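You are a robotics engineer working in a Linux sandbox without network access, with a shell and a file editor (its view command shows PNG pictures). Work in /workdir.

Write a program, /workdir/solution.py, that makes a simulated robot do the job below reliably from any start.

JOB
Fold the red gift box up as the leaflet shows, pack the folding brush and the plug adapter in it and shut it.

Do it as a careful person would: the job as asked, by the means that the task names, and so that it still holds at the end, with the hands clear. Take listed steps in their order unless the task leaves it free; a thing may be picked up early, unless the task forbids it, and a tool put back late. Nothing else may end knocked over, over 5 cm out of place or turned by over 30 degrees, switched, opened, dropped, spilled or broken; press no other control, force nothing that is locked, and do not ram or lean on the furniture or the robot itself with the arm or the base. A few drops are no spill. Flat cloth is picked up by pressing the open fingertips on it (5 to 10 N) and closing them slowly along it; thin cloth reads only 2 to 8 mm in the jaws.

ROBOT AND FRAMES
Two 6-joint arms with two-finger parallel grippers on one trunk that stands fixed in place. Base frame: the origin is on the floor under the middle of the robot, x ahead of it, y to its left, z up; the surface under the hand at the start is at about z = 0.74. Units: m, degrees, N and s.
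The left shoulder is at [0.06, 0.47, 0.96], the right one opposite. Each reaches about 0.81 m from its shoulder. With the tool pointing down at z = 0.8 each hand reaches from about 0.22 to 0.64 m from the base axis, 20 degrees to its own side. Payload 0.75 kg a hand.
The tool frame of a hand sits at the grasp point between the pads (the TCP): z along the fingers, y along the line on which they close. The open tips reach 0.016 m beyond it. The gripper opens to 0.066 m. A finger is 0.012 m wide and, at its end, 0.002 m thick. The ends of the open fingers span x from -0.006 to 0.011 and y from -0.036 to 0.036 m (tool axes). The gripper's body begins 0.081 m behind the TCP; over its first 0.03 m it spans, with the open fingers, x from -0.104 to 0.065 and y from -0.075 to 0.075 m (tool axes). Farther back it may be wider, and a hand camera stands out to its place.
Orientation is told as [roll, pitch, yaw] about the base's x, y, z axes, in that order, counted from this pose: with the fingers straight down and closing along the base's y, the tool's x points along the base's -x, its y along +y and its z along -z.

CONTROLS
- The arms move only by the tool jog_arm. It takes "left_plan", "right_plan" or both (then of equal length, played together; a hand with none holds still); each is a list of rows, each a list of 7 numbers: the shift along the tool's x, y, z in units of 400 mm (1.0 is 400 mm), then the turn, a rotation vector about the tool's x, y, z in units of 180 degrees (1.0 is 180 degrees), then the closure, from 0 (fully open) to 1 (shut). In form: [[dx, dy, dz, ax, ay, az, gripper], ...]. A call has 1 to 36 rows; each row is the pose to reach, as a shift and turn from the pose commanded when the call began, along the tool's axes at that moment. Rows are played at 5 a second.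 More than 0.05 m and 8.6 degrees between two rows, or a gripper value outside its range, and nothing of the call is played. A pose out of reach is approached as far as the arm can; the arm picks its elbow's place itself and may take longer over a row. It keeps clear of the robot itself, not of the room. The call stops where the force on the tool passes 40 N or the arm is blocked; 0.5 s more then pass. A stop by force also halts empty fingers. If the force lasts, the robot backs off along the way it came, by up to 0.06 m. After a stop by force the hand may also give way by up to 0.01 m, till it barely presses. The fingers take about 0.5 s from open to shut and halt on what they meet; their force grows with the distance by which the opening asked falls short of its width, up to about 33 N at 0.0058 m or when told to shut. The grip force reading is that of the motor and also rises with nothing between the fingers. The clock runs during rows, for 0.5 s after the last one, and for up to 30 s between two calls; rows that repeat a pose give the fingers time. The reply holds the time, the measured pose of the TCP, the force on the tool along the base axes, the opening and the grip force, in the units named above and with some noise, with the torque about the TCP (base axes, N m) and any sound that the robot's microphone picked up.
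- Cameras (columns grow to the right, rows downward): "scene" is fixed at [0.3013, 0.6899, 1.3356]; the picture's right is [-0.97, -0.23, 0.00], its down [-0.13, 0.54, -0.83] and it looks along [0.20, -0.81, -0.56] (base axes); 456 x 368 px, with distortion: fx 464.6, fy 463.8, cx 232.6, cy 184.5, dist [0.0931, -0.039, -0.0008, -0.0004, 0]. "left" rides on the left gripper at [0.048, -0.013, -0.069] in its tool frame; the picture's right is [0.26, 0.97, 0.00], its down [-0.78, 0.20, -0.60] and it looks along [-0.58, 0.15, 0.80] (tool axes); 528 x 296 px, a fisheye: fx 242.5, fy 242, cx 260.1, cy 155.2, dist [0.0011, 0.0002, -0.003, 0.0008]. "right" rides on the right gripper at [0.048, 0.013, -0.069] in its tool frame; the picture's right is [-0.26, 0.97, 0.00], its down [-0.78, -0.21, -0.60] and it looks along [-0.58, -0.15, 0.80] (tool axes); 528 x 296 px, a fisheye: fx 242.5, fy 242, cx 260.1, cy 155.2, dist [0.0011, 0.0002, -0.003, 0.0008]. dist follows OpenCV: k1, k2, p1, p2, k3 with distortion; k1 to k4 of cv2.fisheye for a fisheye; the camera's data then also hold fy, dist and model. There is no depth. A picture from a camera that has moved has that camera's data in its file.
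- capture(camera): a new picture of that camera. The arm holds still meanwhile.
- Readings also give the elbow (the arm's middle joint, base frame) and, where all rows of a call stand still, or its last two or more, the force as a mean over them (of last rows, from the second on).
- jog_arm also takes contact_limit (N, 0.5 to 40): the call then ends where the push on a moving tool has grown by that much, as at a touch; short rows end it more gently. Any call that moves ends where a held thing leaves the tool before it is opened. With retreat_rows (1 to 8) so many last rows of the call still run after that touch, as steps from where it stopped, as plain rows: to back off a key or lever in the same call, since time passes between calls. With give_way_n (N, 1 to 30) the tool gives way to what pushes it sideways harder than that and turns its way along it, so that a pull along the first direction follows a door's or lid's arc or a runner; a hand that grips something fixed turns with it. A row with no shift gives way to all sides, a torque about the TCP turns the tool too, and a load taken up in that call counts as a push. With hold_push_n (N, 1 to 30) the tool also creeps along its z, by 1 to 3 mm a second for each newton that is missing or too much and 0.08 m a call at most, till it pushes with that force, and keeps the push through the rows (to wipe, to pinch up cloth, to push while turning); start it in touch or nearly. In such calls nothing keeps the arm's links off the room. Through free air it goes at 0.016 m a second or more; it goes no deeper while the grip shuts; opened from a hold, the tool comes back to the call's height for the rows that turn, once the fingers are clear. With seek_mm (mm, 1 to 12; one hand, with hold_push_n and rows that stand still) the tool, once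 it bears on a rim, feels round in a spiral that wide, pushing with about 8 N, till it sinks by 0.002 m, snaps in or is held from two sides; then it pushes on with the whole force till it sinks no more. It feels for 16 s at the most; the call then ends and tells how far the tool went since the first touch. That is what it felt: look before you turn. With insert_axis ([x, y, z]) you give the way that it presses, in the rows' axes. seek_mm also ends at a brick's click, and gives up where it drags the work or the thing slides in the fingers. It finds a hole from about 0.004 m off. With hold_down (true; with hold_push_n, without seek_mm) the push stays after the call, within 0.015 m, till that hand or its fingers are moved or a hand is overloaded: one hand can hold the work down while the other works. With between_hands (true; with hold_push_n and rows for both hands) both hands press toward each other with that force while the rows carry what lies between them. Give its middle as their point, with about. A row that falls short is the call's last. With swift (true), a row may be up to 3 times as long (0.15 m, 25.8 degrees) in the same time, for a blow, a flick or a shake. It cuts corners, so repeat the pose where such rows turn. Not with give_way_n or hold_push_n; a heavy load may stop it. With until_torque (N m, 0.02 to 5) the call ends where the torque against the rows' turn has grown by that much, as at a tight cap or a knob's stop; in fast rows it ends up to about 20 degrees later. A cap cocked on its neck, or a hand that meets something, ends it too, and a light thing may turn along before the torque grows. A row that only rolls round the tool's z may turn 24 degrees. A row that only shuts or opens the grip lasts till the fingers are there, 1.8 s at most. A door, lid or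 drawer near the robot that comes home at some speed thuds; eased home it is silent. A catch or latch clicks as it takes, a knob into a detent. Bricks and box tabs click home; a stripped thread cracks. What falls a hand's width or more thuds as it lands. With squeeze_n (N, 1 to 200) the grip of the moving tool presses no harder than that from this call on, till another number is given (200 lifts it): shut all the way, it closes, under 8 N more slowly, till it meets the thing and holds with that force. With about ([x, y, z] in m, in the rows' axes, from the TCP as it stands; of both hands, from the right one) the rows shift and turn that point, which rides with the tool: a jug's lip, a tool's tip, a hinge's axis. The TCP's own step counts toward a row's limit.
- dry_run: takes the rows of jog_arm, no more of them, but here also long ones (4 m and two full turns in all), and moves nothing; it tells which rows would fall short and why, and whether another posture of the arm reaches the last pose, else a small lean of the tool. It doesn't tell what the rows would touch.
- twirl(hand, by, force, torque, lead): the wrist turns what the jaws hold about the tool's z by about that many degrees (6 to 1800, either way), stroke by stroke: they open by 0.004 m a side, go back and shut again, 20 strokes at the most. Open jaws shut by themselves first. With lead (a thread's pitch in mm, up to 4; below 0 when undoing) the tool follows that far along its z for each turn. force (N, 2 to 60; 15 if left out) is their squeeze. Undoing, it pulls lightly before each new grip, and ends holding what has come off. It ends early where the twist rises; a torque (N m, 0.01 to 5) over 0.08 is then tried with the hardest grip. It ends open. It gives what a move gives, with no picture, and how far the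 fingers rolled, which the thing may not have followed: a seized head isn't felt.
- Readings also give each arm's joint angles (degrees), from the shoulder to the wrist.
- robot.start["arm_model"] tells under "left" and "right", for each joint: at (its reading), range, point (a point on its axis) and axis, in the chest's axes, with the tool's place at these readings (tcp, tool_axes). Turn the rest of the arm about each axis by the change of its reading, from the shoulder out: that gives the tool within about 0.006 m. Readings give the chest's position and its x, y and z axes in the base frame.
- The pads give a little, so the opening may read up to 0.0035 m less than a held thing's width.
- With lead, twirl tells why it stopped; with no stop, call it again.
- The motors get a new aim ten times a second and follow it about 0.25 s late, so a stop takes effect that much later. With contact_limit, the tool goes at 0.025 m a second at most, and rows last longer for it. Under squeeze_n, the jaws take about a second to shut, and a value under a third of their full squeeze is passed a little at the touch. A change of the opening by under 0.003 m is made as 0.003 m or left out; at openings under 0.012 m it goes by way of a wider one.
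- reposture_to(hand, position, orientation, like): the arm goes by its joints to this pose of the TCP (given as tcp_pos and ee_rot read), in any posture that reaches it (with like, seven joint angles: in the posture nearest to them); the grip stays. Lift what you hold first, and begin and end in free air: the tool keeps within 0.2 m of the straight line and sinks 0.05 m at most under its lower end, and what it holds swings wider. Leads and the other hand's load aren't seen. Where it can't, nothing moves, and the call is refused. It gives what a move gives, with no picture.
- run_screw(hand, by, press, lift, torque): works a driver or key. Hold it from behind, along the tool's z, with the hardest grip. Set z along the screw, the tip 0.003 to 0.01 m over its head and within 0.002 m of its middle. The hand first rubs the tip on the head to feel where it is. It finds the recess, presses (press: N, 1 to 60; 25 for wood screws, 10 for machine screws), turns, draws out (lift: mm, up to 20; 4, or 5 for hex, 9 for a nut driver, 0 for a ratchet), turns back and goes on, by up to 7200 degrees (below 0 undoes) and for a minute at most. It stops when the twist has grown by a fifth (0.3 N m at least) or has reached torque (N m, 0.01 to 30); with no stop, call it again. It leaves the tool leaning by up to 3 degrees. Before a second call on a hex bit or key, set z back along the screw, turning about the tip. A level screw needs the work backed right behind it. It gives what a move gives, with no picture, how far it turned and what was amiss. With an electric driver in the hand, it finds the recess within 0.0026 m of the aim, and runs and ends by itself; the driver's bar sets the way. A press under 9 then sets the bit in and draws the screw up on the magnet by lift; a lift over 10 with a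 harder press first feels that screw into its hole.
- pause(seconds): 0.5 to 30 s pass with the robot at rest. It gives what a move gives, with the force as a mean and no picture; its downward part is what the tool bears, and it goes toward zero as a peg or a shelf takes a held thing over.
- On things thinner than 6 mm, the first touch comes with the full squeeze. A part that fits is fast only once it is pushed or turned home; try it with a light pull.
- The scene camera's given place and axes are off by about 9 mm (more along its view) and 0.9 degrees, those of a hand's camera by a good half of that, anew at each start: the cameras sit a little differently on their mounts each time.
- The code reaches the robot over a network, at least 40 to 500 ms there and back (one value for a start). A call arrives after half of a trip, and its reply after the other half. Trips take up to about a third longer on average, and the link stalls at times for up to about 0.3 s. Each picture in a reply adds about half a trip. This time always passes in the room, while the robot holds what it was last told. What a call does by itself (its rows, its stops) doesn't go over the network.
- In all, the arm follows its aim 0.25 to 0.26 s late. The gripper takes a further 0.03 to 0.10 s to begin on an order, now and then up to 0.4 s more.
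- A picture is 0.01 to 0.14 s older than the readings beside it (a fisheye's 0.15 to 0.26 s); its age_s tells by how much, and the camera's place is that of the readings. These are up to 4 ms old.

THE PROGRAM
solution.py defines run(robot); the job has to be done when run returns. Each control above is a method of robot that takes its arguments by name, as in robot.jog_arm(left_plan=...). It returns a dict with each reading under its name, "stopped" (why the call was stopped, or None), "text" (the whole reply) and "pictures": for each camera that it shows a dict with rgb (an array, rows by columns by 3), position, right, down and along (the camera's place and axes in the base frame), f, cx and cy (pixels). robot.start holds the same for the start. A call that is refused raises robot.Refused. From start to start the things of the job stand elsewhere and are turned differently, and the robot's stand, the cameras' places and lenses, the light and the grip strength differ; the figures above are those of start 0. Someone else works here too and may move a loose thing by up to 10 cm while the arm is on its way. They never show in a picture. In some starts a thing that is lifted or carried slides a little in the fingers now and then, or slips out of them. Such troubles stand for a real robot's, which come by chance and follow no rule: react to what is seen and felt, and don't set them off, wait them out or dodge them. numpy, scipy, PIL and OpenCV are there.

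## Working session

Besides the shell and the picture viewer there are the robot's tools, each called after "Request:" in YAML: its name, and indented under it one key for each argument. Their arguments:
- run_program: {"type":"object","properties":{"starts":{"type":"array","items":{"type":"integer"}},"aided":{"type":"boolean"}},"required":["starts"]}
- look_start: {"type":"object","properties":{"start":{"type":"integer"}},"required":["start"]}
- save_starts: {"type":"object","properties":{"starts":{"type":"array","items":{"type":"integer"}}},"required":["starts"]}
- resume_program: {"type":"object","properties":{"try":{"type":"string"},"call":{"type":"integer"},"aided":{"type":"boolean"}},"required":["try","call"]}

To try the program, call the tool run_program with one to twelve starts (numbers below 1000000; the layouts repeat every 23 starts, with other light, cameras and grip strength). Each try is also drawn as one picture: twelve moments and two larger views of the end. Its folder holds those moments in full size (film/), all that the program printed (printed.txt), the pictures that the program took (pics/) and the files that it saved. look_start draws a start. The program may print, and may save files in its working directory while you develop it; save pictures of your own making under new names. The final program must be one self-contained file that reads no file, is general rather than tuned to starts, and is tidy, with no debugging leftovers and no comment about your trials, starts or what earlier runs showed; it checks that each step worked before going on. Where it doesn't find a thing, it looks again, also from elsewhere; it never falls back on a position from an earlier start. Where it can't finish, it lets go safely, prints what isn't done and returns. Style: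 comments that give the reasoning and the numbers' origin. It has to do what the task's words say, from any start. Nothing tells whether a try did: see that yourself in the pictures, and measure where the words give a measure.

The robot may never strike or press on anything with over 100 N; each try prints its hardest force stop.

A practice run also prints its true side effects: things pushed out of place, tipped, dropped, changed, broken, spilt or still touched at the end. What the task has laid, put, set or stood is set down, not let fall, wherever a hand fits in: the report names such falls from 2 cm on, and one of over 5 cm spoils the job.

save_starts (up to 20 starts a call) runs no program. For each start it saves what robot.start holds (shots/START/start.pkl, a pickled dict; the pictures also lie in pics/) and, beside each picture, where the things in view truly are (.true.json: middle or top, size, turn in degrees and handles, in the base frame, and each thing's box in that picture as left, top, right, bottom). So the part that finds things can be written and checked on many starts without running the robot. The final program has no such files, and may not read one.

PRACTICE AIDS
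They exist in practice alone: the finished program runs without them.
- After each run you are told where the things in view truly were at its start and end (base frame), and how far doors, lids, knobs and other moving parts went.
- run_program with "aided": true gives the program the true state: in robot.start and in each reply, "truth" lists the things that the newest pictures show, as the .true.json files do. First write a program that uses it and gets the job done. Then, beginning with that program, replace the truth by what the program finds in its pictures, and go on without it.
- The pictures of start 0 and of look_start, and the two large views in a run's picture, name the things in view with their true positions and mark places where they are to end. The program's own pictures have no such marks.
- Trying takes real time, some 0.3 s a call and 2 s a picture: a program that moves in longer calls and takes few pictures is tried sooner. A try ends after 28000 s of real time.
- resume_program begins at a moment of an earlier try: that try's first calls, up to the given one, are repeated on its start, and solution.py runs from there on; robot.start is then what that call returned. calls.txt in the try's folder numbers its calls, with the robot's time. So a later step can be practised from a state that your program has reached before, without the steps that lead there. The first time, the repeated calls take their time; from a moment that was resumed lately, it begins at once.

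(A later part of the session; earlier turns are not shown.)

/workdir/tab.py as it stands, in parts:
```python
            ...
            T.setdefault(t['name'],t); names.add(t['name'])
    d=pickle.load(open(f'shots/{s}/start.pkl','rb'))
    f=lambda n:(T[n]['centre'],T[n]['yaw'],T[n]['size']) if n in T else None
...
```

```bash
cd /workdir; cat > tab2.py <<'E'
import json,pickle,numpy as np
from collections import defaultdict
D=defaultdict(lambda:defaultdict(list))
for s in range(23):
    T={}
    for c in ['scene','left','right']:
        for t in json.load(open(f'shots/{s}/pics/000_{c}.true.json'))['things']:
            T.setdefault(t['name'],t)
    b=T['red gift box']; 
    ax=np.array(T['red gift box back wall']['axis']) if 'red gift box back wall' in T else None
    a=np.radians(b['yaw']); 
    if 'red gift box lid flap' in T:
        v=np.array(T['red gift box lid flap']['pivot'])-b['centre']; a=np.arctan2(-v[0],v[1])
    R=np.array([[np.cos(a),-np.sin(a),0],[np.sin(a),np.cos(a),0],[0,0,1]]); c=np.array(b['centre']); c[2]=0.74
    for n,t in T.items():
        if n.startswith('red gift box '):
            for k in ['centre','pivot','top']:
                if k in t: D[n][k].append(R.T@(np.array(t[k])-c)*1000)
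            if 'handles' in t: D[n]['handle'].append(R.T@(np.array(t['handles'][0])-c)*1000)
            if 'axis' in t: D[n]['axis'].append(R.T@np.array(t['axis']))
            if 'shut_open' in t: D[n]['so'].append(t['shut_open'])
for n in D:
    print(n,{k:(np.round(np.mean(v,0),1).tolist(),round(float(np.std(v,0).max()),1)) for k,v in D[n].items()})
E
python3 tab2.py
```

```text
red gift box inside {'top': ([-0.0, 1.7, 3.0], 0.5)}
red gift box lid {'centre': ([0.0, 185.3, 1.1], 0.5), 'pivot': ([0.1, 123.8, 1.0], 0.5), 'axis': ([1.0, 0.0, 0.0], 0.0), 'so': ([90.0, 0.0], 0.0)}
red gift box lid flap {'centre': ([-0.0, 270.6, 1.0], 0.4), 'pivot': ([-0.0, 246.6, 1.1], 0.4), 'handle': ([0.1, 287.6, 1.0], 0.4), 'axis': ([1.0, 0.0, 0.0], 0.0), 'so': ([90.0, 0.0], 0.0)}
red gift box back wall {'centre': ([0.1, 95.3, 1.0], 0.4), 'pivot': ([0.1, 66.5, 1.0], 0.5), 'axis': ([1.0, 0.0, 0.0], 0.0), 'so': ([90.0, 0.0], 0.0)}
red gift box left lid wing {'centre': ([-108.0, 188.4, 1.1], 0.4), 'pivot': ([-86.8, 185.5, 1.1], 0.5), 'handle': ([-127.9, 202.4, 1.1], 0.4), 'axis': ([-0.0, 1.0, 0.0], 0.0), 'so': ([90.0, 0.0], 0.0)}
red gift box right lid wing {'centre': ([108.1, 188.5, 1.1], 0.5), 'pivot': ([87.0, 185.5, 1.1], 0.5), 'handle': ([128.1, 202.7, 1.1], 0.5), 'axis': ([0.0, -1.0, 0.0], 0.0), 'so': ([90.0, 0.0], 0.0)}
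red gift box right front ear {'centre': ([119.9, -92.5, 1.0], 0.6), 'pivot': ([120.8, -63.2, 1.0], 0.5), 'handle': ([115.9, -115.1, 1.0], 0.5), 'axis': ([-1.0, -0.0, 0.0], 0.0), 'so': ([90.0, 0.0], 0.0)}
red gift box left back ear {'centre': ([-119.7, 92.8, 1.1], 0.4), 'pivot': ([-120.6, 63.3, 1.0], 0.5), 'handle': ([-108.6, 115.2, 1.1], 0.3), 'axis': ([1.0, 0.0, 0.0], 0.0), 'so': ([90.0, 0.0], 0.0)}
red gift box right back ear {'centre': ([120.0, 92.7, 1.1], 0.5), 'pivot': ([120.8, 63.3, 1.0], 0.4), 'handle': ([115.8, 115.3, 1.1], 0.5), 'axis': ([1.0, 0.0, 0.0], 0.0), 'so': ([90.0, 0.0], 0.0)}
red gift box inner wall {'centre': ([0.2, -158.7, 1.0], 0.7), 'pivot': ([0.1, -130.5, 1.0], 0.5), 'handle': ([0.1, -178.8, 1.0], 0.8), 'axis': ([-1.0, -0.0, 0.0], 0.0), 'so': ([90.0, 0.0], 0.0)}
red gift box front wall {'centre': ([-0.1, -95.2, 1.0], 0.4), 'pivot': ([0.2, -66.8, 1.0], 0.4), 'axis': ([-1.0, -0.0, 0.0], 0.0), 'so': ([90.0, 0.0], 0.0)}
red gift box wall top {'centre': ([0.3, -127.2, 1.0], 0.7), 'pivot': ([0.1, -123.5, 1.0], 0.6), 'axis': ([-1.0, -0.0, 0.0], 0.0), 'so': ([90.0, 0.0], 0.0)}
red gift box right side {'centre': ([120.1, 0.2, 1.0], 0.3), 'pivot': ([91.5, 0.2, 1.0], 0.5), 'axis': ([0.0, -1.0, 0.0], 0.0), 'so': ([90.0, 0.0], 0.0)}
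red gift box left front ear {'centre': ([-120.0, -92.4, 1.0], 0.4), 'pivot': ([-120.6, -63.2, 1.0], 0.5), 'handle': ([-108.9, -115.0, 1.0], 0.5), 'axis': ([-1.0, 0.0, 0.0], 0.0), 'so': ([90.0, 0.0], 0.0)}
red gift box left side {'centre': ([-120.1, 0.2, 1.0], 0.4), 'pivot': ([-91.5, 0.1, 1.0], 0.4), 'axis': ([0.0, 1.0, 0.0], 0.0), 'so': ([90.0, 0.0], 0.0)}
```

```bash
cd /workdir; python3 -c "
from PIL import Image
W=Image.new('RGB',(1700,1000))
W.paste(Image.open('shots/6/pics/000_scene.png').crop((0,30,230,240)).resize((920,840),Image.LANCZOS),(0,0))
W.paste(Image.open('shots/3/pics/000_scene.png').crop((230,0,440,140)).resize((780,520),Image.LANCZOS),(920,0))
W.save('v/a.png')
"
```

```text
(no output)
```

View /workdir/v/a.png

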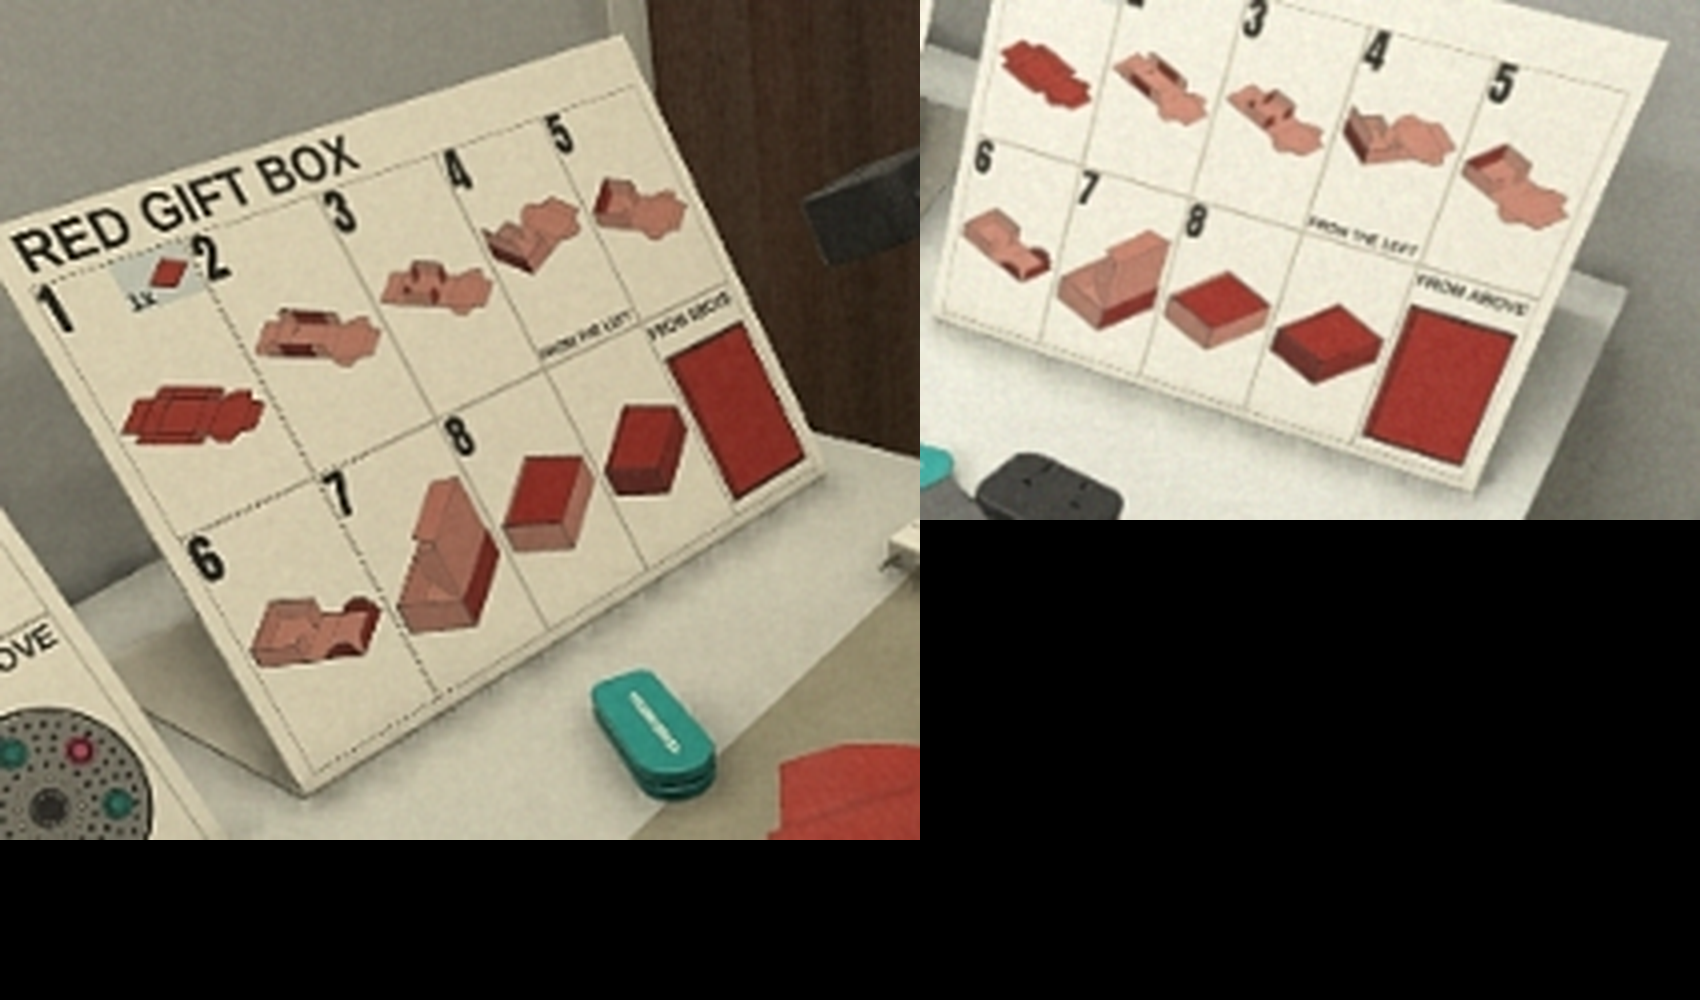

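```bash
cd /workdir; cat > solution.py <<'E'
import numpy as np, pickle, time
from scipy.spatial.transform import Rotation as Rot
R0=np.diag([-1.,1,-1])
def rpy2R(a): return Rot.from_euler('xyz',a,degrees=True).as_matrix()@R0
def run(robot):
    s=robot.start
    print([k for k in s], [m for m in dir(robot) if not m.startswith('_')])
    cmd={h:(np.array(s[h+'_tcp_pos']),rpy2R(s[h+'_ee_rot'])) for h in('left','right')}
    def go(h,p,rpy,g=0):
        p0,Ra=cmd[h]; R1=rpy2R(rpy); p=np.array(p)
        d=Ra.T@(p-p0); rv=Rot.from_matrix(Ra.T@R1).as_rotvec()
        n=int(max(1,np.ceil(np.linalg.norm(d)/0.03),np.ceil(np.degrees(np.linalg.norm(rv))/8)))
        rows=[list(d*k/n/0.4)+list(rv*k/n/np.pi)+[g] for k in range(1,n+1)]
        t=time.time()
        r=robot.jog_arm(**{h+'_plan':rows})
        cmd[h]=(p,R1)
        print('GO',h,p,rpy,time.time()-t,list(r['pictures']) if 'pictures' in r else None); print(r['text'])
        return r
    print(robot.dry_run(right_plan=[[0,0,0.2,0,0,0,0]]))
    go('left',[0.35,0.35,1.05],[0,0,0])
    go('right',[0.42,-0.1,1.05],[0,0,0])
    r=robot.capture(camera='right'); print(r['text'])
    go('right',[0.30,-0.1,1.05],[0,25,0])
    r=robot.capture(camera='right')
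    go('right',[0.62,-0.1,0.95],[0,-10,0])
    r=robot.capture(camera='right')
    go('right',[0.68,-0.1,0.93],[0,-10,0])
    r=robot.capture(camera='right')
    r=robot.capture(camera='scene')
E
```

```text
(no output)
```

Request:
run_program:
  starts: [0]
  aided: true

```text
start 0: the program ran to its end; ended at 9 s after 11 calls; force stops 0; side effects: none; picture: runs/003_start0/film.png
truly, at the start (base frame, m): red gift box middle [0.3, -0.108, 0.741], turned -17.0 degrees; folding brush middle [0.602, 0.066, 0.75], turned 158.0 degrees; red gift box inside top [0.3, -0.107, 0.743], turned -17.0 degrees; plug adapter middle [0.5, -0.222, 0.751], turned -4.0 degrees; red gift box lid middle [0.353, 0.069, 0.741], turned to -0.0 degrees (shut 90.0, open 0.0); red gift box lid flap middle [0.377, 0.151, 0.741], turned to -0.0 degrees (shut 90.0, open 0.0); red gift box back wall middle [0.327, -0.017, 0.741], turned to -0.0 degrees (shut 90.0, open 0.0); red gift box left lid wing middle [0.25, 0.103, 0.741], turned to 0.0 degrees (shut 90.0, open 0.0); red gift box right lid wing middle [0.457, 0.041, 0.741], turned to 0.0 degrees (shut 90.0, open 0.0); short finger middle [0.465, 0.195, 0.76], turned -90.0 degrees; red gift box right front ear middle [0.388, -0.231, 0.741], turned to -0.0 degrees (shut 90.0, open 0.0); red gift box left back ear middle [0.211, 0.015, 0.741], turned to 0.0 degrees (shut 90.0, open 0.0); red gift box right back ear middle [0.441, -0.054, 0.741], turned to 0.0 degrees (shut 90.0, open 0.0); long finger middle [0.465, 0.245, 0.766], turned -90.0 degrees; long finger middle [0.515, 0.195, 0.766], turned -90.0 degrees; red gift box inner wall middle [0.254, -0.26, 0.741], turned to -0.0 degrees (shut 90.0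, open 0.0)
truly, at the end (base frame, m): red gift box middle [0.3, -0.108, 0.741], turned -17.0 degrees; folding brush middle [0.602, 0.066, 0.75], turned 158.0 degrees; red gift box inside top [0.3, -0.107, 0.743], turned -17.0 degrees; plug adapter middle [0.5, -0.222, 0.751], turned -4.0 degrees; red gift box right back ear middle [0.441, -0.054, 0.741], turned to 0.0 degrees (shut 90.0, open 0.0); red gift box right side middle [0.415, -0.143, 0.741], turned to -0.0 degrees (shut 90.0, open 0.0); red gift box back wall middle [0.327, -0.017, 0.741], turned to -0.0 degrees (shut 90.0, open 0.0); red gift box right front ear middle [0.388, -0.231, 0.741], turned to -0.0 degrees (shut 90.0, open 0.0); red gift box right lid wing middle [0.457, 0.041, 0.741], turned to 0.0 degrees (shut 90.0, open 0.0); long finger middle [0.465, 0.245, 0.766], turned -90.0 degrees; red gift box lid middle [0.353, 0.069, 0.741], turned to -0.0 degrees (shut 90.0, open 0.0); red gift box front wall middle [0.273, -0.2, 0.741], turned to -0.0 degrees (shut 90.0, open 0.0); center button middle [0.45, 0.455, 0.749], turned -90.0 degrees; diffuser bowl middle [0.565, 0.37, 0.796], turned -90.0 degrees; red gift box wall top middle [0.263, -0.23, 0.741], turned to -0.0 degrees (shut 90.0, open 0.0); short finger middle [0.465, 0.195, 0.76], turned -90.0 degrees
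truly, parts that move: red gift box lid turns from 90 (shut) to 0 (open) degrees: -0 at the start, -0 to -0 on the way, -0 at the end; red gift box lid flap turns from 90 (shut) to 0 (open) degrees: -0 at the start, -0 to -0 on the way, -0 at the end; red gift box back wall turns from 90 (shut) to 0 (open) degrees: -0 at the start, -0 to -0 on the way, -0 at the end; red gift box left lid wing turns from 90 (shut) to 0 (open) degrees: 0 at the start, 0 to 0 on the way, 0 at the end; red gift box right lid wing turns from 90 (shut) to 0 (open) degrees: 0 at the start, 0 to 0 on the way, 0 at the end; red gift box right front ear turns from 90 (shut) to 0 (open) degrees: -0 at the start, -0 to -0 on the way, -0 at the end; red gift box left back ear turns from 90 (shut) to 0 (open) degrees: 0 at the start, 0 to 0 on the way, 0 at the end; red gift box right back ear turns from 90 (shut) to 0 (open) degrees: 0 at the start, 0 to 0 on the way, 0 at the end
2, -2.7, 0.8]
left_torque: [0.08, -0.01, 0.05]
left_finger_gap: 0.066
left_grip_force: 0.0
left_joint angles: [22.2, -8.4, 0.0, 102.0, 0.6, 86.4, 22.3]
left_elbow: [0.074, 0.4639, 1.265]
right_tcp_pos: [0.3051, -0.0983, 1.042]
right_ee_rot: [-0.9, 24.6, -0.6]
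right_force: [6.9, 7.1, 2.6]
right_torque: [0.07, -0.11, -0.01]
right_finger_gap: 0.066
right_grip_force: 0.0
right_joint angles: [48.7, 29.5, 0.0, 54.4, 19.3, 112.3, 53.9]
right_elbow: [0.192, -0.32, 1.1921]
right joints allow a turn about the tool's z of: [120.0, -230.0]
chest position: [-0.0001, -0.0001, 0.9599]
chest axes: [[1.0, 0.0, 0.0], [0.0, 1.0, 0.0], [0.0, 0.0, 1.0]]
GO right [ 0.62 -0.1   0.95] [0, -10, 0] 0.7413673400878906 []
time_s: 8.1
left_tcp_pos: [0.3501, 0.3491, 1.0468]
left_ee_rot: [-0.6, 0.3, 0.2]
left_force: [2.8, -1.7, 0.6]
left_torque: [0.06, -0.02, 0.07]
left_finger_gap: 0.066
left_grip_force: 0.1
left_joint angles: [22.2, -8.4, 0.0, 102.1, 0.7, 86.4, 22.3]
left_elbow: [0.074, 0.4639, 1.265]
right_tcp_pos: [0.4364, -0.0999, 1.0067]
right_ee_rot: [-0.5, 10.2, -0.3]
right_force: [-3.2, -1.6, -0.6]
right_torque: [0.05, 0.05, 0.01]
right_finger_gap: 0.066
right_grip_force: 0.1
right_joint angles: [42.1, 53.9, 0.0, 13.6, 7.5, 120.2, 45.6]
right_elbow: [0.266, -0.2841, 1.089]
right hand out of reach, approached as far as the arm can: row 6 (row 6: the arm is stretched; short by 0.025 m and 3.0 degrees)
right joints allow a turn about the tool's z of: [130.0, -220.0]
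chest position: [-0.0001, -0.0001, 0.9599]
chest axes: [[1.0, 0.0, 0.0], [0.0, 1.0, 0.0], [0.0, 0.0, 1.0]]
GO right [ 0.68 -0.1   0.93] [0, -10, 0] 0.30838823318481445 []
time_s: 9.0
left_tcp_pos: [0.35, 0.3491, 1.0468]
left_ee_rot: [-0.6, 0.3, 0.2]
left_force: [3.6, -1.6, 1.6]
left_torque: [0.01, 0.0, 0.06]
left_finger_gap: 0.066
left_grip_force: 0.0
left_joint angles: [22.2, -8.4, 0.0, 102.1, 0.7, 86.4, 22.3]
left_elbow: [0.074, 0.4639, 1.265]
right_tcp_pos: [0.4381, -0.0999, 1.0034]
right_ee_rot: [-0.6, 10.2, -0.3]
right_force: [-2.2, -0.7, 0.9]
right_torque: [0.07, 0.0, -0.07]
right_finger_gap: 0.066
right_grip_force: 0.0
right_joint angles: [42.0, 54.7, 0.0, 12.7, 7.5, 120.4, 45.6]
right_elbow: [0.2679, -0.283, 1.0848]
right hand out of reach, approached as far as the arm can: row 1 (row 1: the arm is stretched; short by 0.016 m and 0.0 degrees)
right joints allow a turn about the tool's z of: [130.0, -220.0]
chest position: [-0.0001, -0.0001, 0.9599]
chest axes: [[1.0, 0.0, 0.0], [0.0, 1.0, 0.0], [0.0, 0.0, 1.0]]
```

```bash
cd /workdir; ls -R runs/003_start0 | head -60; cat runs/003_start0/calls.txt | cut -c1-300; head -c 3500 runs/003_start0/printed.txt
```

```text
runs/003_start0:
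calls.txt
film
film.png
pics
printed.txt
solution.py

runs/003_start0/film:
00_0s.png
01_0s.png
02_6s.png
03_6s.png
04_6s.png
05_6s.png
06_9s.png
07_9s.png
08_9s.png
09_9s.png
10_9s.png
11_9s.png

runs/003_start0/pics:
000_left.json
000_left.png
000_right.json
000_right.png
000_scene.json
000_scene.png
004_right.json
004_right.png
007_right.json
007_right.png
009_right.json
009_right.png
011_right.json
011_right.png
012_scene.json
012_scene.png
1 0.1 s dry_run
2 2.6 s jog_arm
3 4.8 s jog_arm
4 4.9 s capture
5 6.3 s jog_arm
6 6.3 s capture
7 8.1 s jog_arm
8 8.2 s capture
9 9.0 s jog_arm
10 9.1 s capture
11 9.2 s capture
['stopped', 'text', 'time_s', 'left_tcp_pos', 'left_ee_rot', 'left_force', 'left_torque', 'left_finger_gap', 'left_grip_force', 'left_joint angles', 'left_elbow', 'right_tcp_pos', 'right_ee_rot', 'right_force', 'right_torque', 'right_finger_gap', 'right_grip_force', 'right_joint angles', 'right_elbow', 'chest position', 'chest axes', 'truth', 'pictures', 'arm_model'] ['Refused', 'start']
{'stopped': None, 'text': 'every row is in reach', 'every row is in reach': '', 'truth': [{'name': 'red gift box', 'centre': [0.3, -0.108, 0.741], 'size': [0.183, 0.133, 0.003], 'yaw': -17.0, 'tilt': 0, 'foot_top_z': [0.74, 0.743]}, {'name': 'folding brush', 'centre': [0.602, 0.066, 0.75], 'size': [0.096, 0.041, 0.02], 'yaw': 158.0, 'tilt': 0, 'foot_top_z': [0.74, 0.76]}, {'name': 'red gift box inside', 'top': [0.3, -0.107, 0.743], 'size': [0.156, 0.096], 'yaw': -17.0}, {'name': 'plug adapter', 'centre': [0.5, -0.222, 0.751], 'size': [0.038, 0.064, 0.022], 'yaw': -4.0, 'tilt': 0, 'foot_top_z': [0.74, 0.762]}, {'name': 'red gift box lid', 'centre': [0.353, 0.069, 0.741], 'moves': 'turns', 'axis': [0.96, -0.29, 0.0], 'pivot': [0.335, 0.01, 0.741], 'now': -0.0, 'shut_open': [90.0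, 0.0]}, {'name': 'red gift box lid flap', 'centre': [0.377, 0.151, 0.741], 'handles': [[0.382, 0.167, 0.741]], 'moves': 'turns', 'axis': [0.96, -0.29, 0.0], 'pivot': [0.37, 0.128, 0.741], 'now': -0.0, 'shut_open': [90.0, 0.0]}, {'name': 'red gift box back wall', 'centre': [0.327, -0.017, 0.741], 'moves': 'turns', 'axis': [0.96, -0.29, 0.0], 'pivot': [0.319, -0.045, 0.741], 'now': -0.0, 'shut_open': [90.0, 0.0]}, {'name': 'red gift box left lid wing', 'centre': [0.25, 0.103, 0.741], 'handles': [[0.235, 0.122, 0.741]], 'moves': 'turns', 'axis': [0.29, 0.96, 0.0], 'pivot': [0.27, 0.094, 0.741], 'now': 0.0, 'shut_open': [90.0, 0.0]}, {'name': 'red gift box right lid wing', 'centre': [0.457, 0.041, 0.741], 'handles': [[0.48, 0.049, 0.741]], 'moves': 'turns', 'axis': [-0.29, -0.96, 0.0], 'pivot': [0.436, 0.044, 0.741], 'now': 0.0, 'shut_open': [90.0, 0.0]}, {'name': 'short finger', 'centre': [0.465, 0.195, 0.76], 'size': [0.014, 0.014, 0.033], 'yaw': -90.0, 'tilt': 0, 'foot_top_z': [0.744, 0.777]}, {'name': 'red gift box right front ear', 'centre': [0.388, -0.231, 0.741], 'handles': [[0.378, -0.252, 0.741]], 'moves': 'turns', 'axis': [-0.96, 0.29, 0.0], 'pivot': [0.397, -0.204, 0.741], 'now': -0.0, 'shut_open': [90.0, 0.0]}, {'name': 'red gift box left back ear', 'centre': [0.211, 0.015, 0.741], 'handles': [[0.229, 0.033, 0.741]], 'moves': 'turns', 'axis': [0.96, -0.29, 0.0], 'pivot': [0.202, -0.013, 0.741], 'now': 0.0, 'shut_open': [90.0, 0.0]}, {'name': 'red gift box right back ear', 'centre': [0.441, -0.054, 0.741], 'handles': [[0.444, -0.031, 0.741]], 'moves': 'turns', 'axis': [0.96, -0.29, 0.0], 'pivot': [0.434, -0.082, 0.741], 'now': 0.0, 'shut_open': [90.0, 0.0]}, {'name': 'long finger', 'centre': [0.465, 0.245, 0.766], 'size': [0.014, 0.014, 0.044], 'yaw': -90.0, 'tilt':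 0, 'foot_top_z': [0.744, 0.788]}, {'name': 'long finger', 'centre': [0.515, 0.195, 0.766], 'size': [0.014, 0.014, 0.044], 'yaw': -90.0, 'tilt': 0, 'foot_top_z': [0.744, 0.788]}, {'name': 'red gift box inner wall', 'centre': [0.254, -0.26, 0.741], 'handles': [[0.249, -0.28, 0.741]], 'moves': 'turns', 'axis': [-0.96, 0.29, 0.0], 'pivot': [0.263, -0.233, 0.741], 'now': -0.0, 'shut_open': [90.0, 0.0]}], 'pictures': {}}
GO left [0.35 0.35 1.05] [0, 0, 0] 0.9862420558929443 []
time_s: 2.6
left_tcp_pos: [0.3511, 0.3487
```

```bash
cd /workdir; cat > mont.py <<'E'
import sys
from PIL import Image, ImageDraw
def mont(files,out,cols=2,scale=1.5):
    ims=[Image.open(f).convert('RGB') for f in files]
    w=int(max(i.width for i in ims)*scale); h=int(max(i.height for i in ims)*scale)
    W=Image.new('RGB',(w*cols,h*((len(ims)+cols-1)//cols)))
    d=ImageDraw.Draw(W)
    for j,(im,f) in enumerate(zip(ims,files)):
        W.paste(im.resize((int(im.width*scale),int(im.height*scale)),Image.LANCZOS),((j%cols)*w,(j//cols)*h))
        d.text(((j%cols)*w+3,(j//cols)*h+3),f.split('/')[-1],fill=(0,255,255))
    W.save(out)
if __name__=='__main__':
    mont(sys.argv[3:],'v/a.png',int(sys.argv[1]),float(sys.argv[2]))
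E
python3 mont.py 2 1.7 runs/003_start0/pics/{004,007,009}_right.png runs/003_start0/pics/000_left.png
```

```text
(no output)
```

View /workdir/v/a.png

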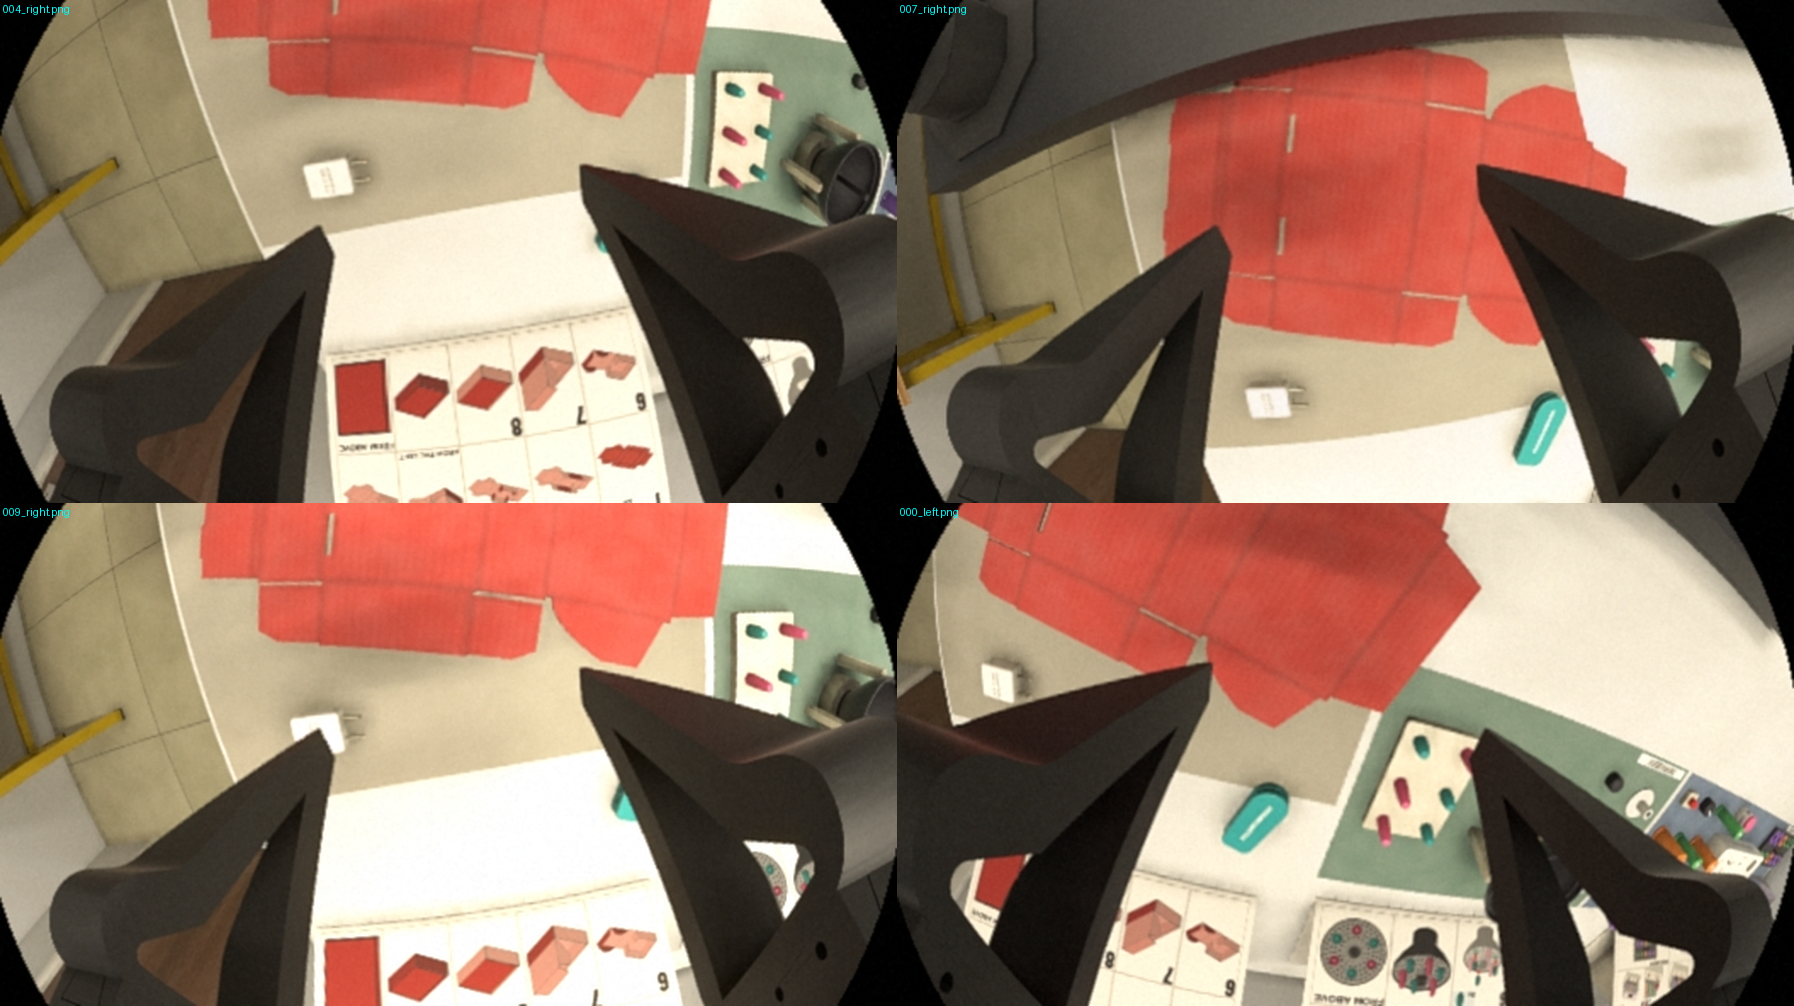

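```bash
cd /workdir; mkdir -p src; cat > src/geo.py <<'E'
import numpy as np, cv2
from scipy.spatial.transform import Rotation as Rot
R_DOWN=np.diag([-1.,1,-1])
def rpy2R(a): return Rot.from_euler('xyz',a,degrees=True).as_matrix()@R_DOWN
def R2rpy(R): return Rot.from_matrix(R@R_DOWN.T).as_euler('xyz',degrees=True)
def rotv(v): return cv2.Rodrigues(np.asarray(v,float))[0]
def logR(R): return Rot.from_matrix(R).as_rotvec()
def unit(v):
    v=np.asarray(v,float); return v/np.linalg.norm(v)
def pose(R,p):
    T=np.eye(4); T[:3,:3]=R; T[:3,3]=p; return T
def inv(T): return pose(T[:3,:3].T,-T[:3,:3].T@T[:3,3])
def app(T,P): return np.asarray(P,float)@T[:3,:3].T+T[:3,3]
def cam_pose(p):
    R=np.array([p['right'],p['down'],p['along']],float).T
    u,_,v=np.linalg.svd(R)
    return pose(u@v,p['position'])
def project(p,Pc):
    Pc=np.asarray(Pc,float); k=p['dist']; x,y,z=Pc[...,0],Pc[...,1],Pc[...,2]
    if p['model']=='fisheye':
        r=np.hypot(x,y)+1e-12; t=np.arctan2(r,z); t2=t*t
        d=t*(1+t2*(k[0]+t2*(k[1]+t2*(k[2]+t2*k[3]))))/r
        u,v=x*d,y*d
    else:
        z=np.maximum(z,1e-3); x=x/z; y=y/z; r2=np.minimum(x*x+y*y,1.5); d=1+r2*(k[0]+r2*(k[1]+r2*k[4]))
        u=x*d+2*k[2]*x*y+k[3]*(r2+2*x*x); v=y*d+k[2]*(r2+2*y*y)+2*k[3]*x*y
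    return np.stack([p['f']*u+p['cx'],p['fy']*v+p['cy']],-1)
def rays(p,uv):
    uv=np.asarray(uv,float); k=p['dist']; x=(uv[...,0]-p['cx'])/p['f']; y=(uv[...,1]-p['cy'])/p['fy']
    if p['model']=='fisheye':
        r=np.hypot(x,y)+1e-12; t=r.copy()
        for _ in range(5):
            t2=t*t; t=r/(1+t2*(k[0]+t2*(k[1]+t2*(k[2]+t2*k[3]))))
        s=np.sin(t)/r
        return np.stack([x*s,y*s,np.cos(t)],-1)
    a,b=x.copy(),y.copy()
    for _ in range(8):
        r2=a*a+b*b; d=1+r2*(k[0]+r2*(k[1]+r2*k[4]))
        a,b=(x-2*k[2]*a*b-k[3]*(r2+2*a*a))/d,(y-k[2]*(r2+2*b*b)-2*k[3]*a*b)/d
    v=np.stack([a,b,np.ones_like(a)],-1); return v/np.linalg.norm(v,axis=-1,keepdims=True)
E
cat > dev.py <<'E'
import sys,json,pickle,glob; sys.path.insert(0,'src')
from geo import *
from PIL import Image
def load_pic(f):
    p=json.load(open(f.replace('.png','.json'))); p['rgb']=np.array(Image.open(f).convert('RGB')); return p
def start(s): return pickle.load(open(f'shots/{s}/start.pkl','rb'))
def truth(s):
    T={}
    for c in ['scene','left','right']:
        for t in json.load(open(f'shots/{s}/pics/000_{c}.true.json'))['things']: T.setdefault(t['name'],t)
    return T
def box_true(T):
    b=T['red gift box']; a=np.radians(b['yaw']); c=np.array(b['centre']); c[2]=0.74
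    if 'red gift box lid flap' in T:
        v=np.array(T['red gift box lid flap']['pivot'])-b['centre']; a=np.arctan2(-v[0],v[1])
    return pose(rotv([0,0,a]),c)
def ortho(p,T,F,xr,yr,res,z=0):
    # picture resampled on plane z of frame F; rows = -x, cols = -y
    xs=np.arange(xr[1],xr[0],-res); ys=np.arange(yr[1],yr[0],-res)
    X,Y=np.meshgrid(xs,ys,indexing='ij'); P=np.stack([X,Y,np.full_like(X,z)],-1)
    uv=project(p,app(inv(T)@F,P)).astype(np.float32)
    return cv2.remap(p['rgb'],uv[...,0],uv[...,1],cv2.INTER_CUBIC)
E
python3 - <<'E'
from dev import *
ims=[]
for s in range(23):
    p=start(s)['pictures']['scene']
    im=ortho(p,cam_pose(p),np.eye(4),(0.05,0.85),(-0.55,0.55),0.003,0.74).copy()
    for x in (0.15,0.35,0.55): cv2.line(im,(0,int((0.85-x)/.003)),(400,int((0.85-x)/.003)),(0,255,255),1)
    cv2.line(im,(183,0),(183,300),(0,255,255),1)
    for y in (.47,-.47): cv2.circle(im,(int((0.55-y)/.003),int((0.85-.06)/.003)),200,(0,0,255),1)
    cv2.putText(im,str(s),(5,20),0,0.7,(255,255,0),2)
    ims.append(im)
ims+=[ims[0]*0]*2
Image.fromarray(np.vstack([np.hstack(ims[i*5:i*5+5]) for i in range(5)])).save('v/a.png')
E
```

```text
(no output)
```

View /workdir/v/a.png

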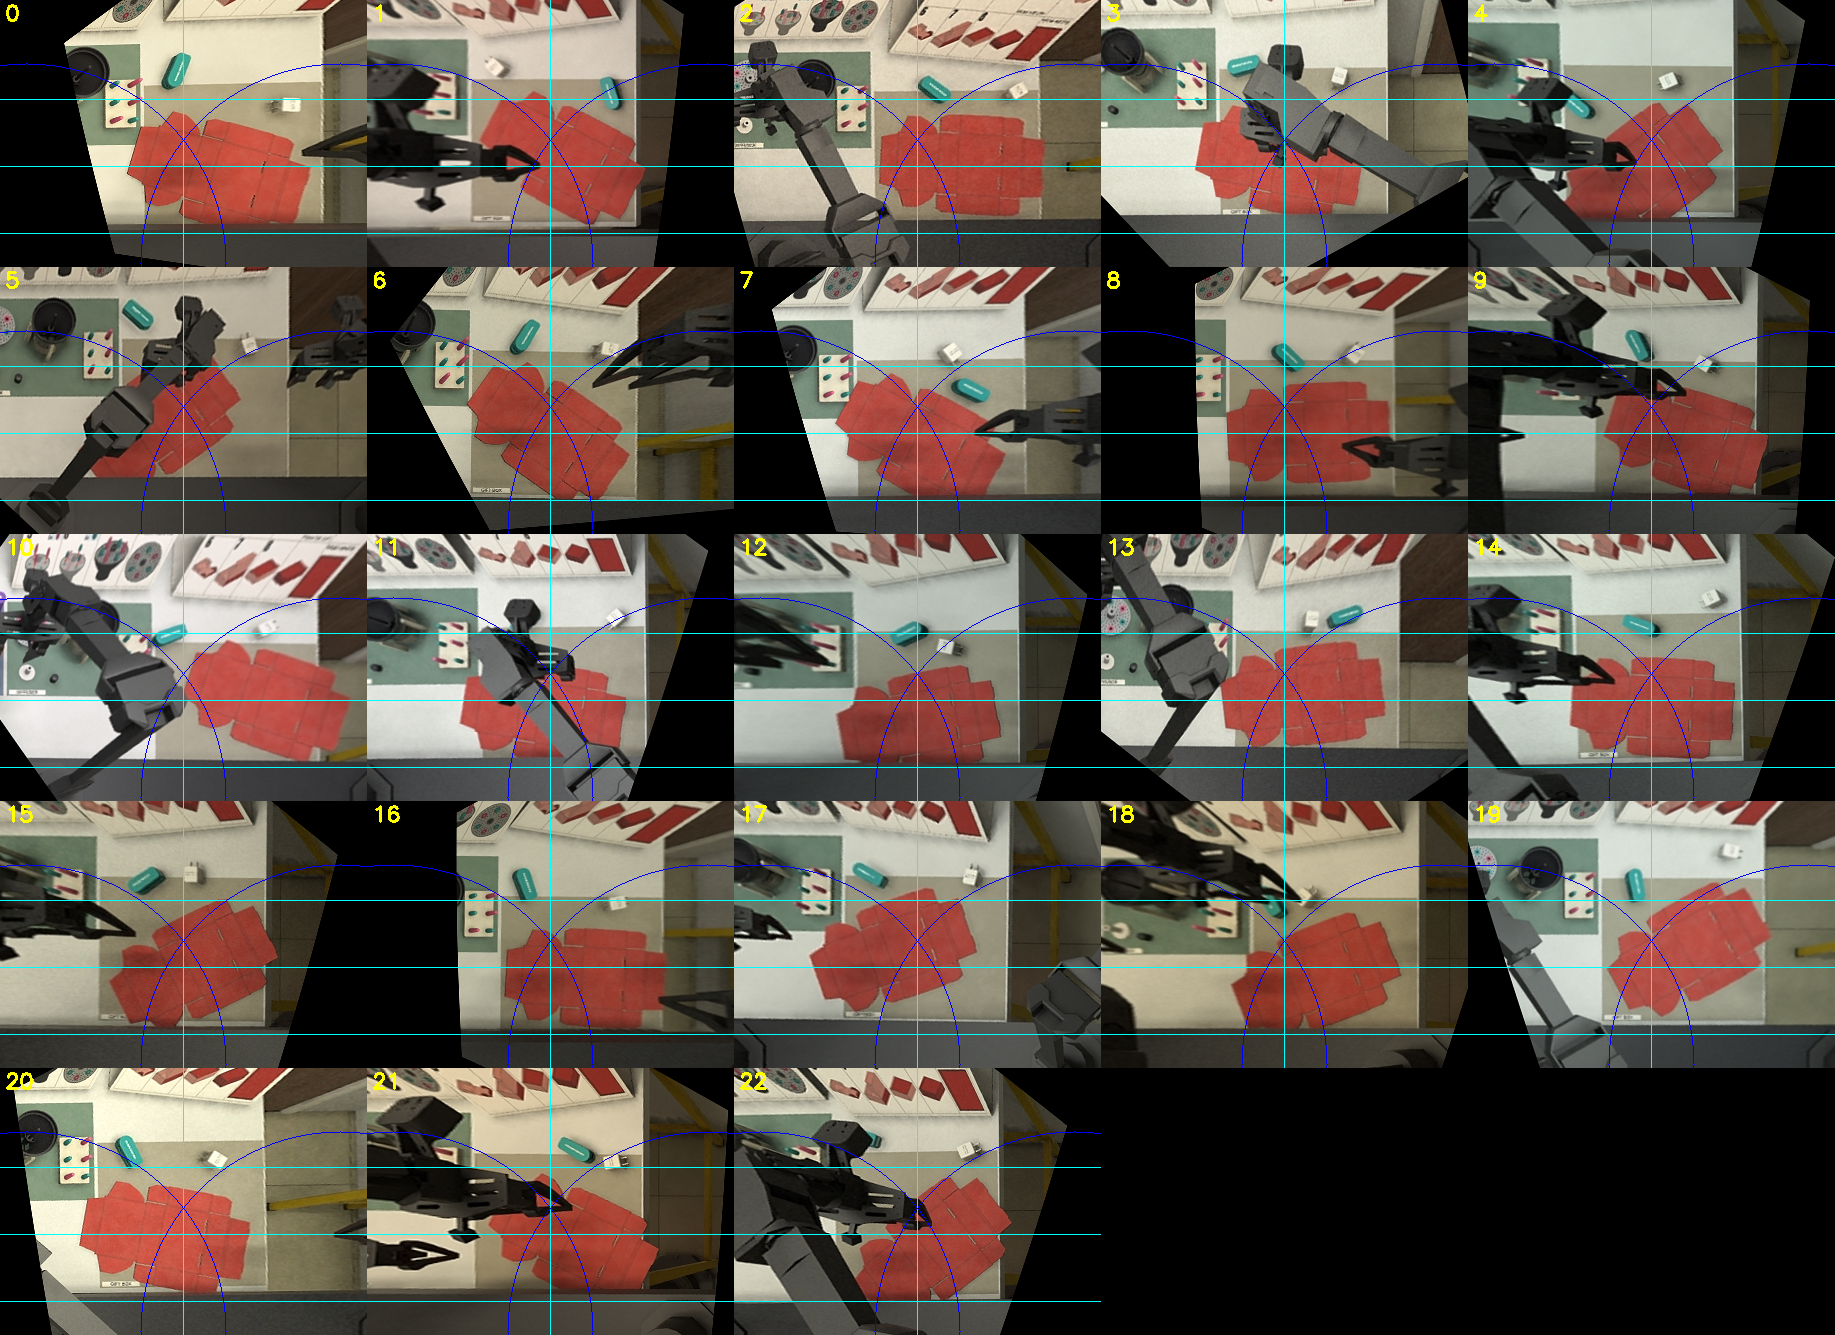

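```bash
cd /workdir; cat > src/arm0.py <<'E'
class Kin:
    """Joint model of one arm, from robot.start['arm_model'] (six real joints)."""
    J=[0,1,3,4,5,6]
    def __init__(s,m,chest):
        s.q0=np.radians(np.array(m['at'])[s.J]); s.lim=np.radians(np.array(m['range'])[s.J])
        s.pt=np.array(m['point'])[s.J]+chest; s.ax=np.array([unit(m['axis'][j]) for j in s.J])
        u,_,v=np.linalg.svd(np.array(m['tool_axes']).T)
        s.T0=pose(u@v,np.array(m['tcp'])+chest)
    def chain(s,q):
        T=np.eye(4); P=[];A=[]
        for i in range(6):
            P.append(app(T,s.pt[i])); A.append(T[:3,:3]@s.ax[i])
            R=rotv(s.ax[i]*(q[i]-s.q0[i])); T=T@pose(R,s.pt[i]-R@s.pt[i])
        return T@s.T0,np.array(P),np.array(A)
    def fk(s,q): return s.chain(q)[0]
    def jac(s,q):
        T,P,A=s.chain(q); return T,np.vstack([np.cross(A,T[:3,3]-P).T,A.T])
    def ik(s,Tg,q,it=40):
        q=np.array(q,float)
        for _ in range(it):
            T,J=s.jac(q); e=np.r_[Tg[:3,3]-T[:3,3],0.2*logR(Tg[:3,:3]@T[:3,:3].T)]
            if np.linalg.norm(e)<2e-5: break
            J[3:]*=0.2; d=J.T@np.linalg.solve(J@J.T+1e-5*np.eye(6),e)
            q=np.clip(q+d*min(1,0.4/np.abs(d).max()),s.lim[:,0]+0.03,s.lim[:,1]-0.03)
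        return q,float(np.linalg.norm(e))

def frame(z,y):
    z=unit(z); y=unit(np.asarray(y,float)-np.dot(y,z)*z); return np.array([np.cross(y,z),y,z]).T
def lerp(A,B,t): return pose(A[:3,:3]@rotv(t*logR(A[:3,:3].T@B[:3,:3])),A[:3,3]+t*(B[:3,3]-A[:3,3]))
def gap(A,B): return np.linalg.norm(B[:3,3]-A[:3,3]),np.degrees(np.linalg.norm(logR(A[:3,:3].T@B[:3,:3])))

class Bot:
    def __init__(s,robot):
        s.robot=robot; s.r=robot.start; s.log=[]
        s.kin={h:Kin(ARM_MODEL[h] if 'arm_model' not in s.r else s.r['arm_model'][h],np.array([0,0,0.96])) for h in('left','right')}
        s.cmd={h:s.read(h) for h in s.kin}; s.grip={h:0. for h in s.kin}
    def read(s,h): return pose(rpy2R(s.r[h+'_ee_rot']),s.r[h+'_tcp_pos'])
    def q(s,h): return np.radians(np.array(s.r[h+'_joint angles'])[Kin.J])
    def force(s,h): return np.array(s.r[h+'_force'])
    def note(s,kind,r,**k):
        if 'time_s' in r and 'left_tcp_pos' in r: s.r=r
        s.log.append(dict(kind=kind,r={a:b for a,b in r.items()},cmd={h:T.copy() for h,T in s.cmd.items()},**k))
    def play(s,plans,**opt):
        """plans: hand -> list of (pose, closure)"""
        n=max(len(p) for p in plans.values())
        for i in range(0,n,36):
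            a={}
            for h,p in plans.items():
                p=(p+[p[-1]]*(n-len(p)))[i:i+36]; Ti=inv(s.cmd[h]); rows=[]
                for T,g in p:
                    D=Ti@T; rows.append([float(x) for x in np.r_[D[:3,3]/0.4,logR(D[:3,:3])/np.pi,g]])
                a[h+'_plan']=rows; s.cmd[h],s.grip[h]=p[-1]
            r=s.robot.jog_arm(**a,**opt); s.note('jog',r)
            if r['stopped'] or 'out of reach' in r['text']:
                print('  STOP',r['stopped'],[l for l in r['text'].split('\n') if 'reach' in l])
                for h in plans: s.cmd[h]=s.read(h)
                return False
        return True
    def rows(s,h,way,g=None,step=0.03,turn=8):
        g=s.grip[h] if g is None else g
        out=[];A=s.cmd[h]
        for B in way:
            d,a=gap(A,B); n=int(max(1,np.ceil(d/step),np.ceil(a/turn)))
            out+=[(lerp(A,B,k/n),g) for k in range(1,n+1)]; A=B
        return out
    def go(s,h,*way,g=None,step=0.03,turn=8,hold=0,**opt):
        p=s.rows(h,way,g,step,turn)
        return s.play({h:p+[p[-1]]*hold},**opt)
    def shot(s,c):
        r=s.robot.capture(camera=c); s.note('shot',r,cam=c); return r['pictures'][c]
    def save(s):
        import pickle; pickle.dump(s.log,open('log.pkl','wb'))
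def down(p,az=0,tilt=0,spin=0):
    """tool leaning by tilt towards azimuth az; at spin 0 the big camera block is on top"""
    return pose(rpy2R([0,-tilt,az])@rotv([0,0,np.radians(spin)]),p)
E
cat > exp1.py <<'E'
def run(robot):
    b=Bot(robot)
    try:
        b.go('left',down([0.35,0.45,1.05]))
        b.go('right',down([0.5,-0.2,0.95],30,30))
        for p,az,t in [([0.64,-0.2,0.90],10,30),([0.68,-0.17,0.89],10,35),([0.66,-0.08,0.89],10,35),([0.68,-0.12,0.86],10,40)]:
            b.go('right',down(p,az,t),hold=2); b.shot('right')
        b.go('right',down([0.5,-0.2,0.95],30,30))
        for p,az,t,sp in [([0.3,-0.2,0.92],30,-10,0),([0.27,-0.2,0.83],60,0,0),([0.3,-0.25,0.80],0,0,0),([0.33,-0.12,0.80],0,0,0),([0.33,-0.05,0.82],0,0,0),([0.3,-0.02,0.85],60,0,0),([0.3,0.05,0.82],70,15,0),([0.3,-0.15,0.9],80,-15,0),([0.33,-0.1,0.88],-60,0,0),([0.33,-0.1,0.88],-120,0,0)]:
            b.go('right',down(p,az,t,sp),hold=3); b.shot('right')
        b.shot('scene')
    finally: b.save()
E
cat src/geo.py src/arm0.py exp1.py > solution.py
```

```text
(no output)
```

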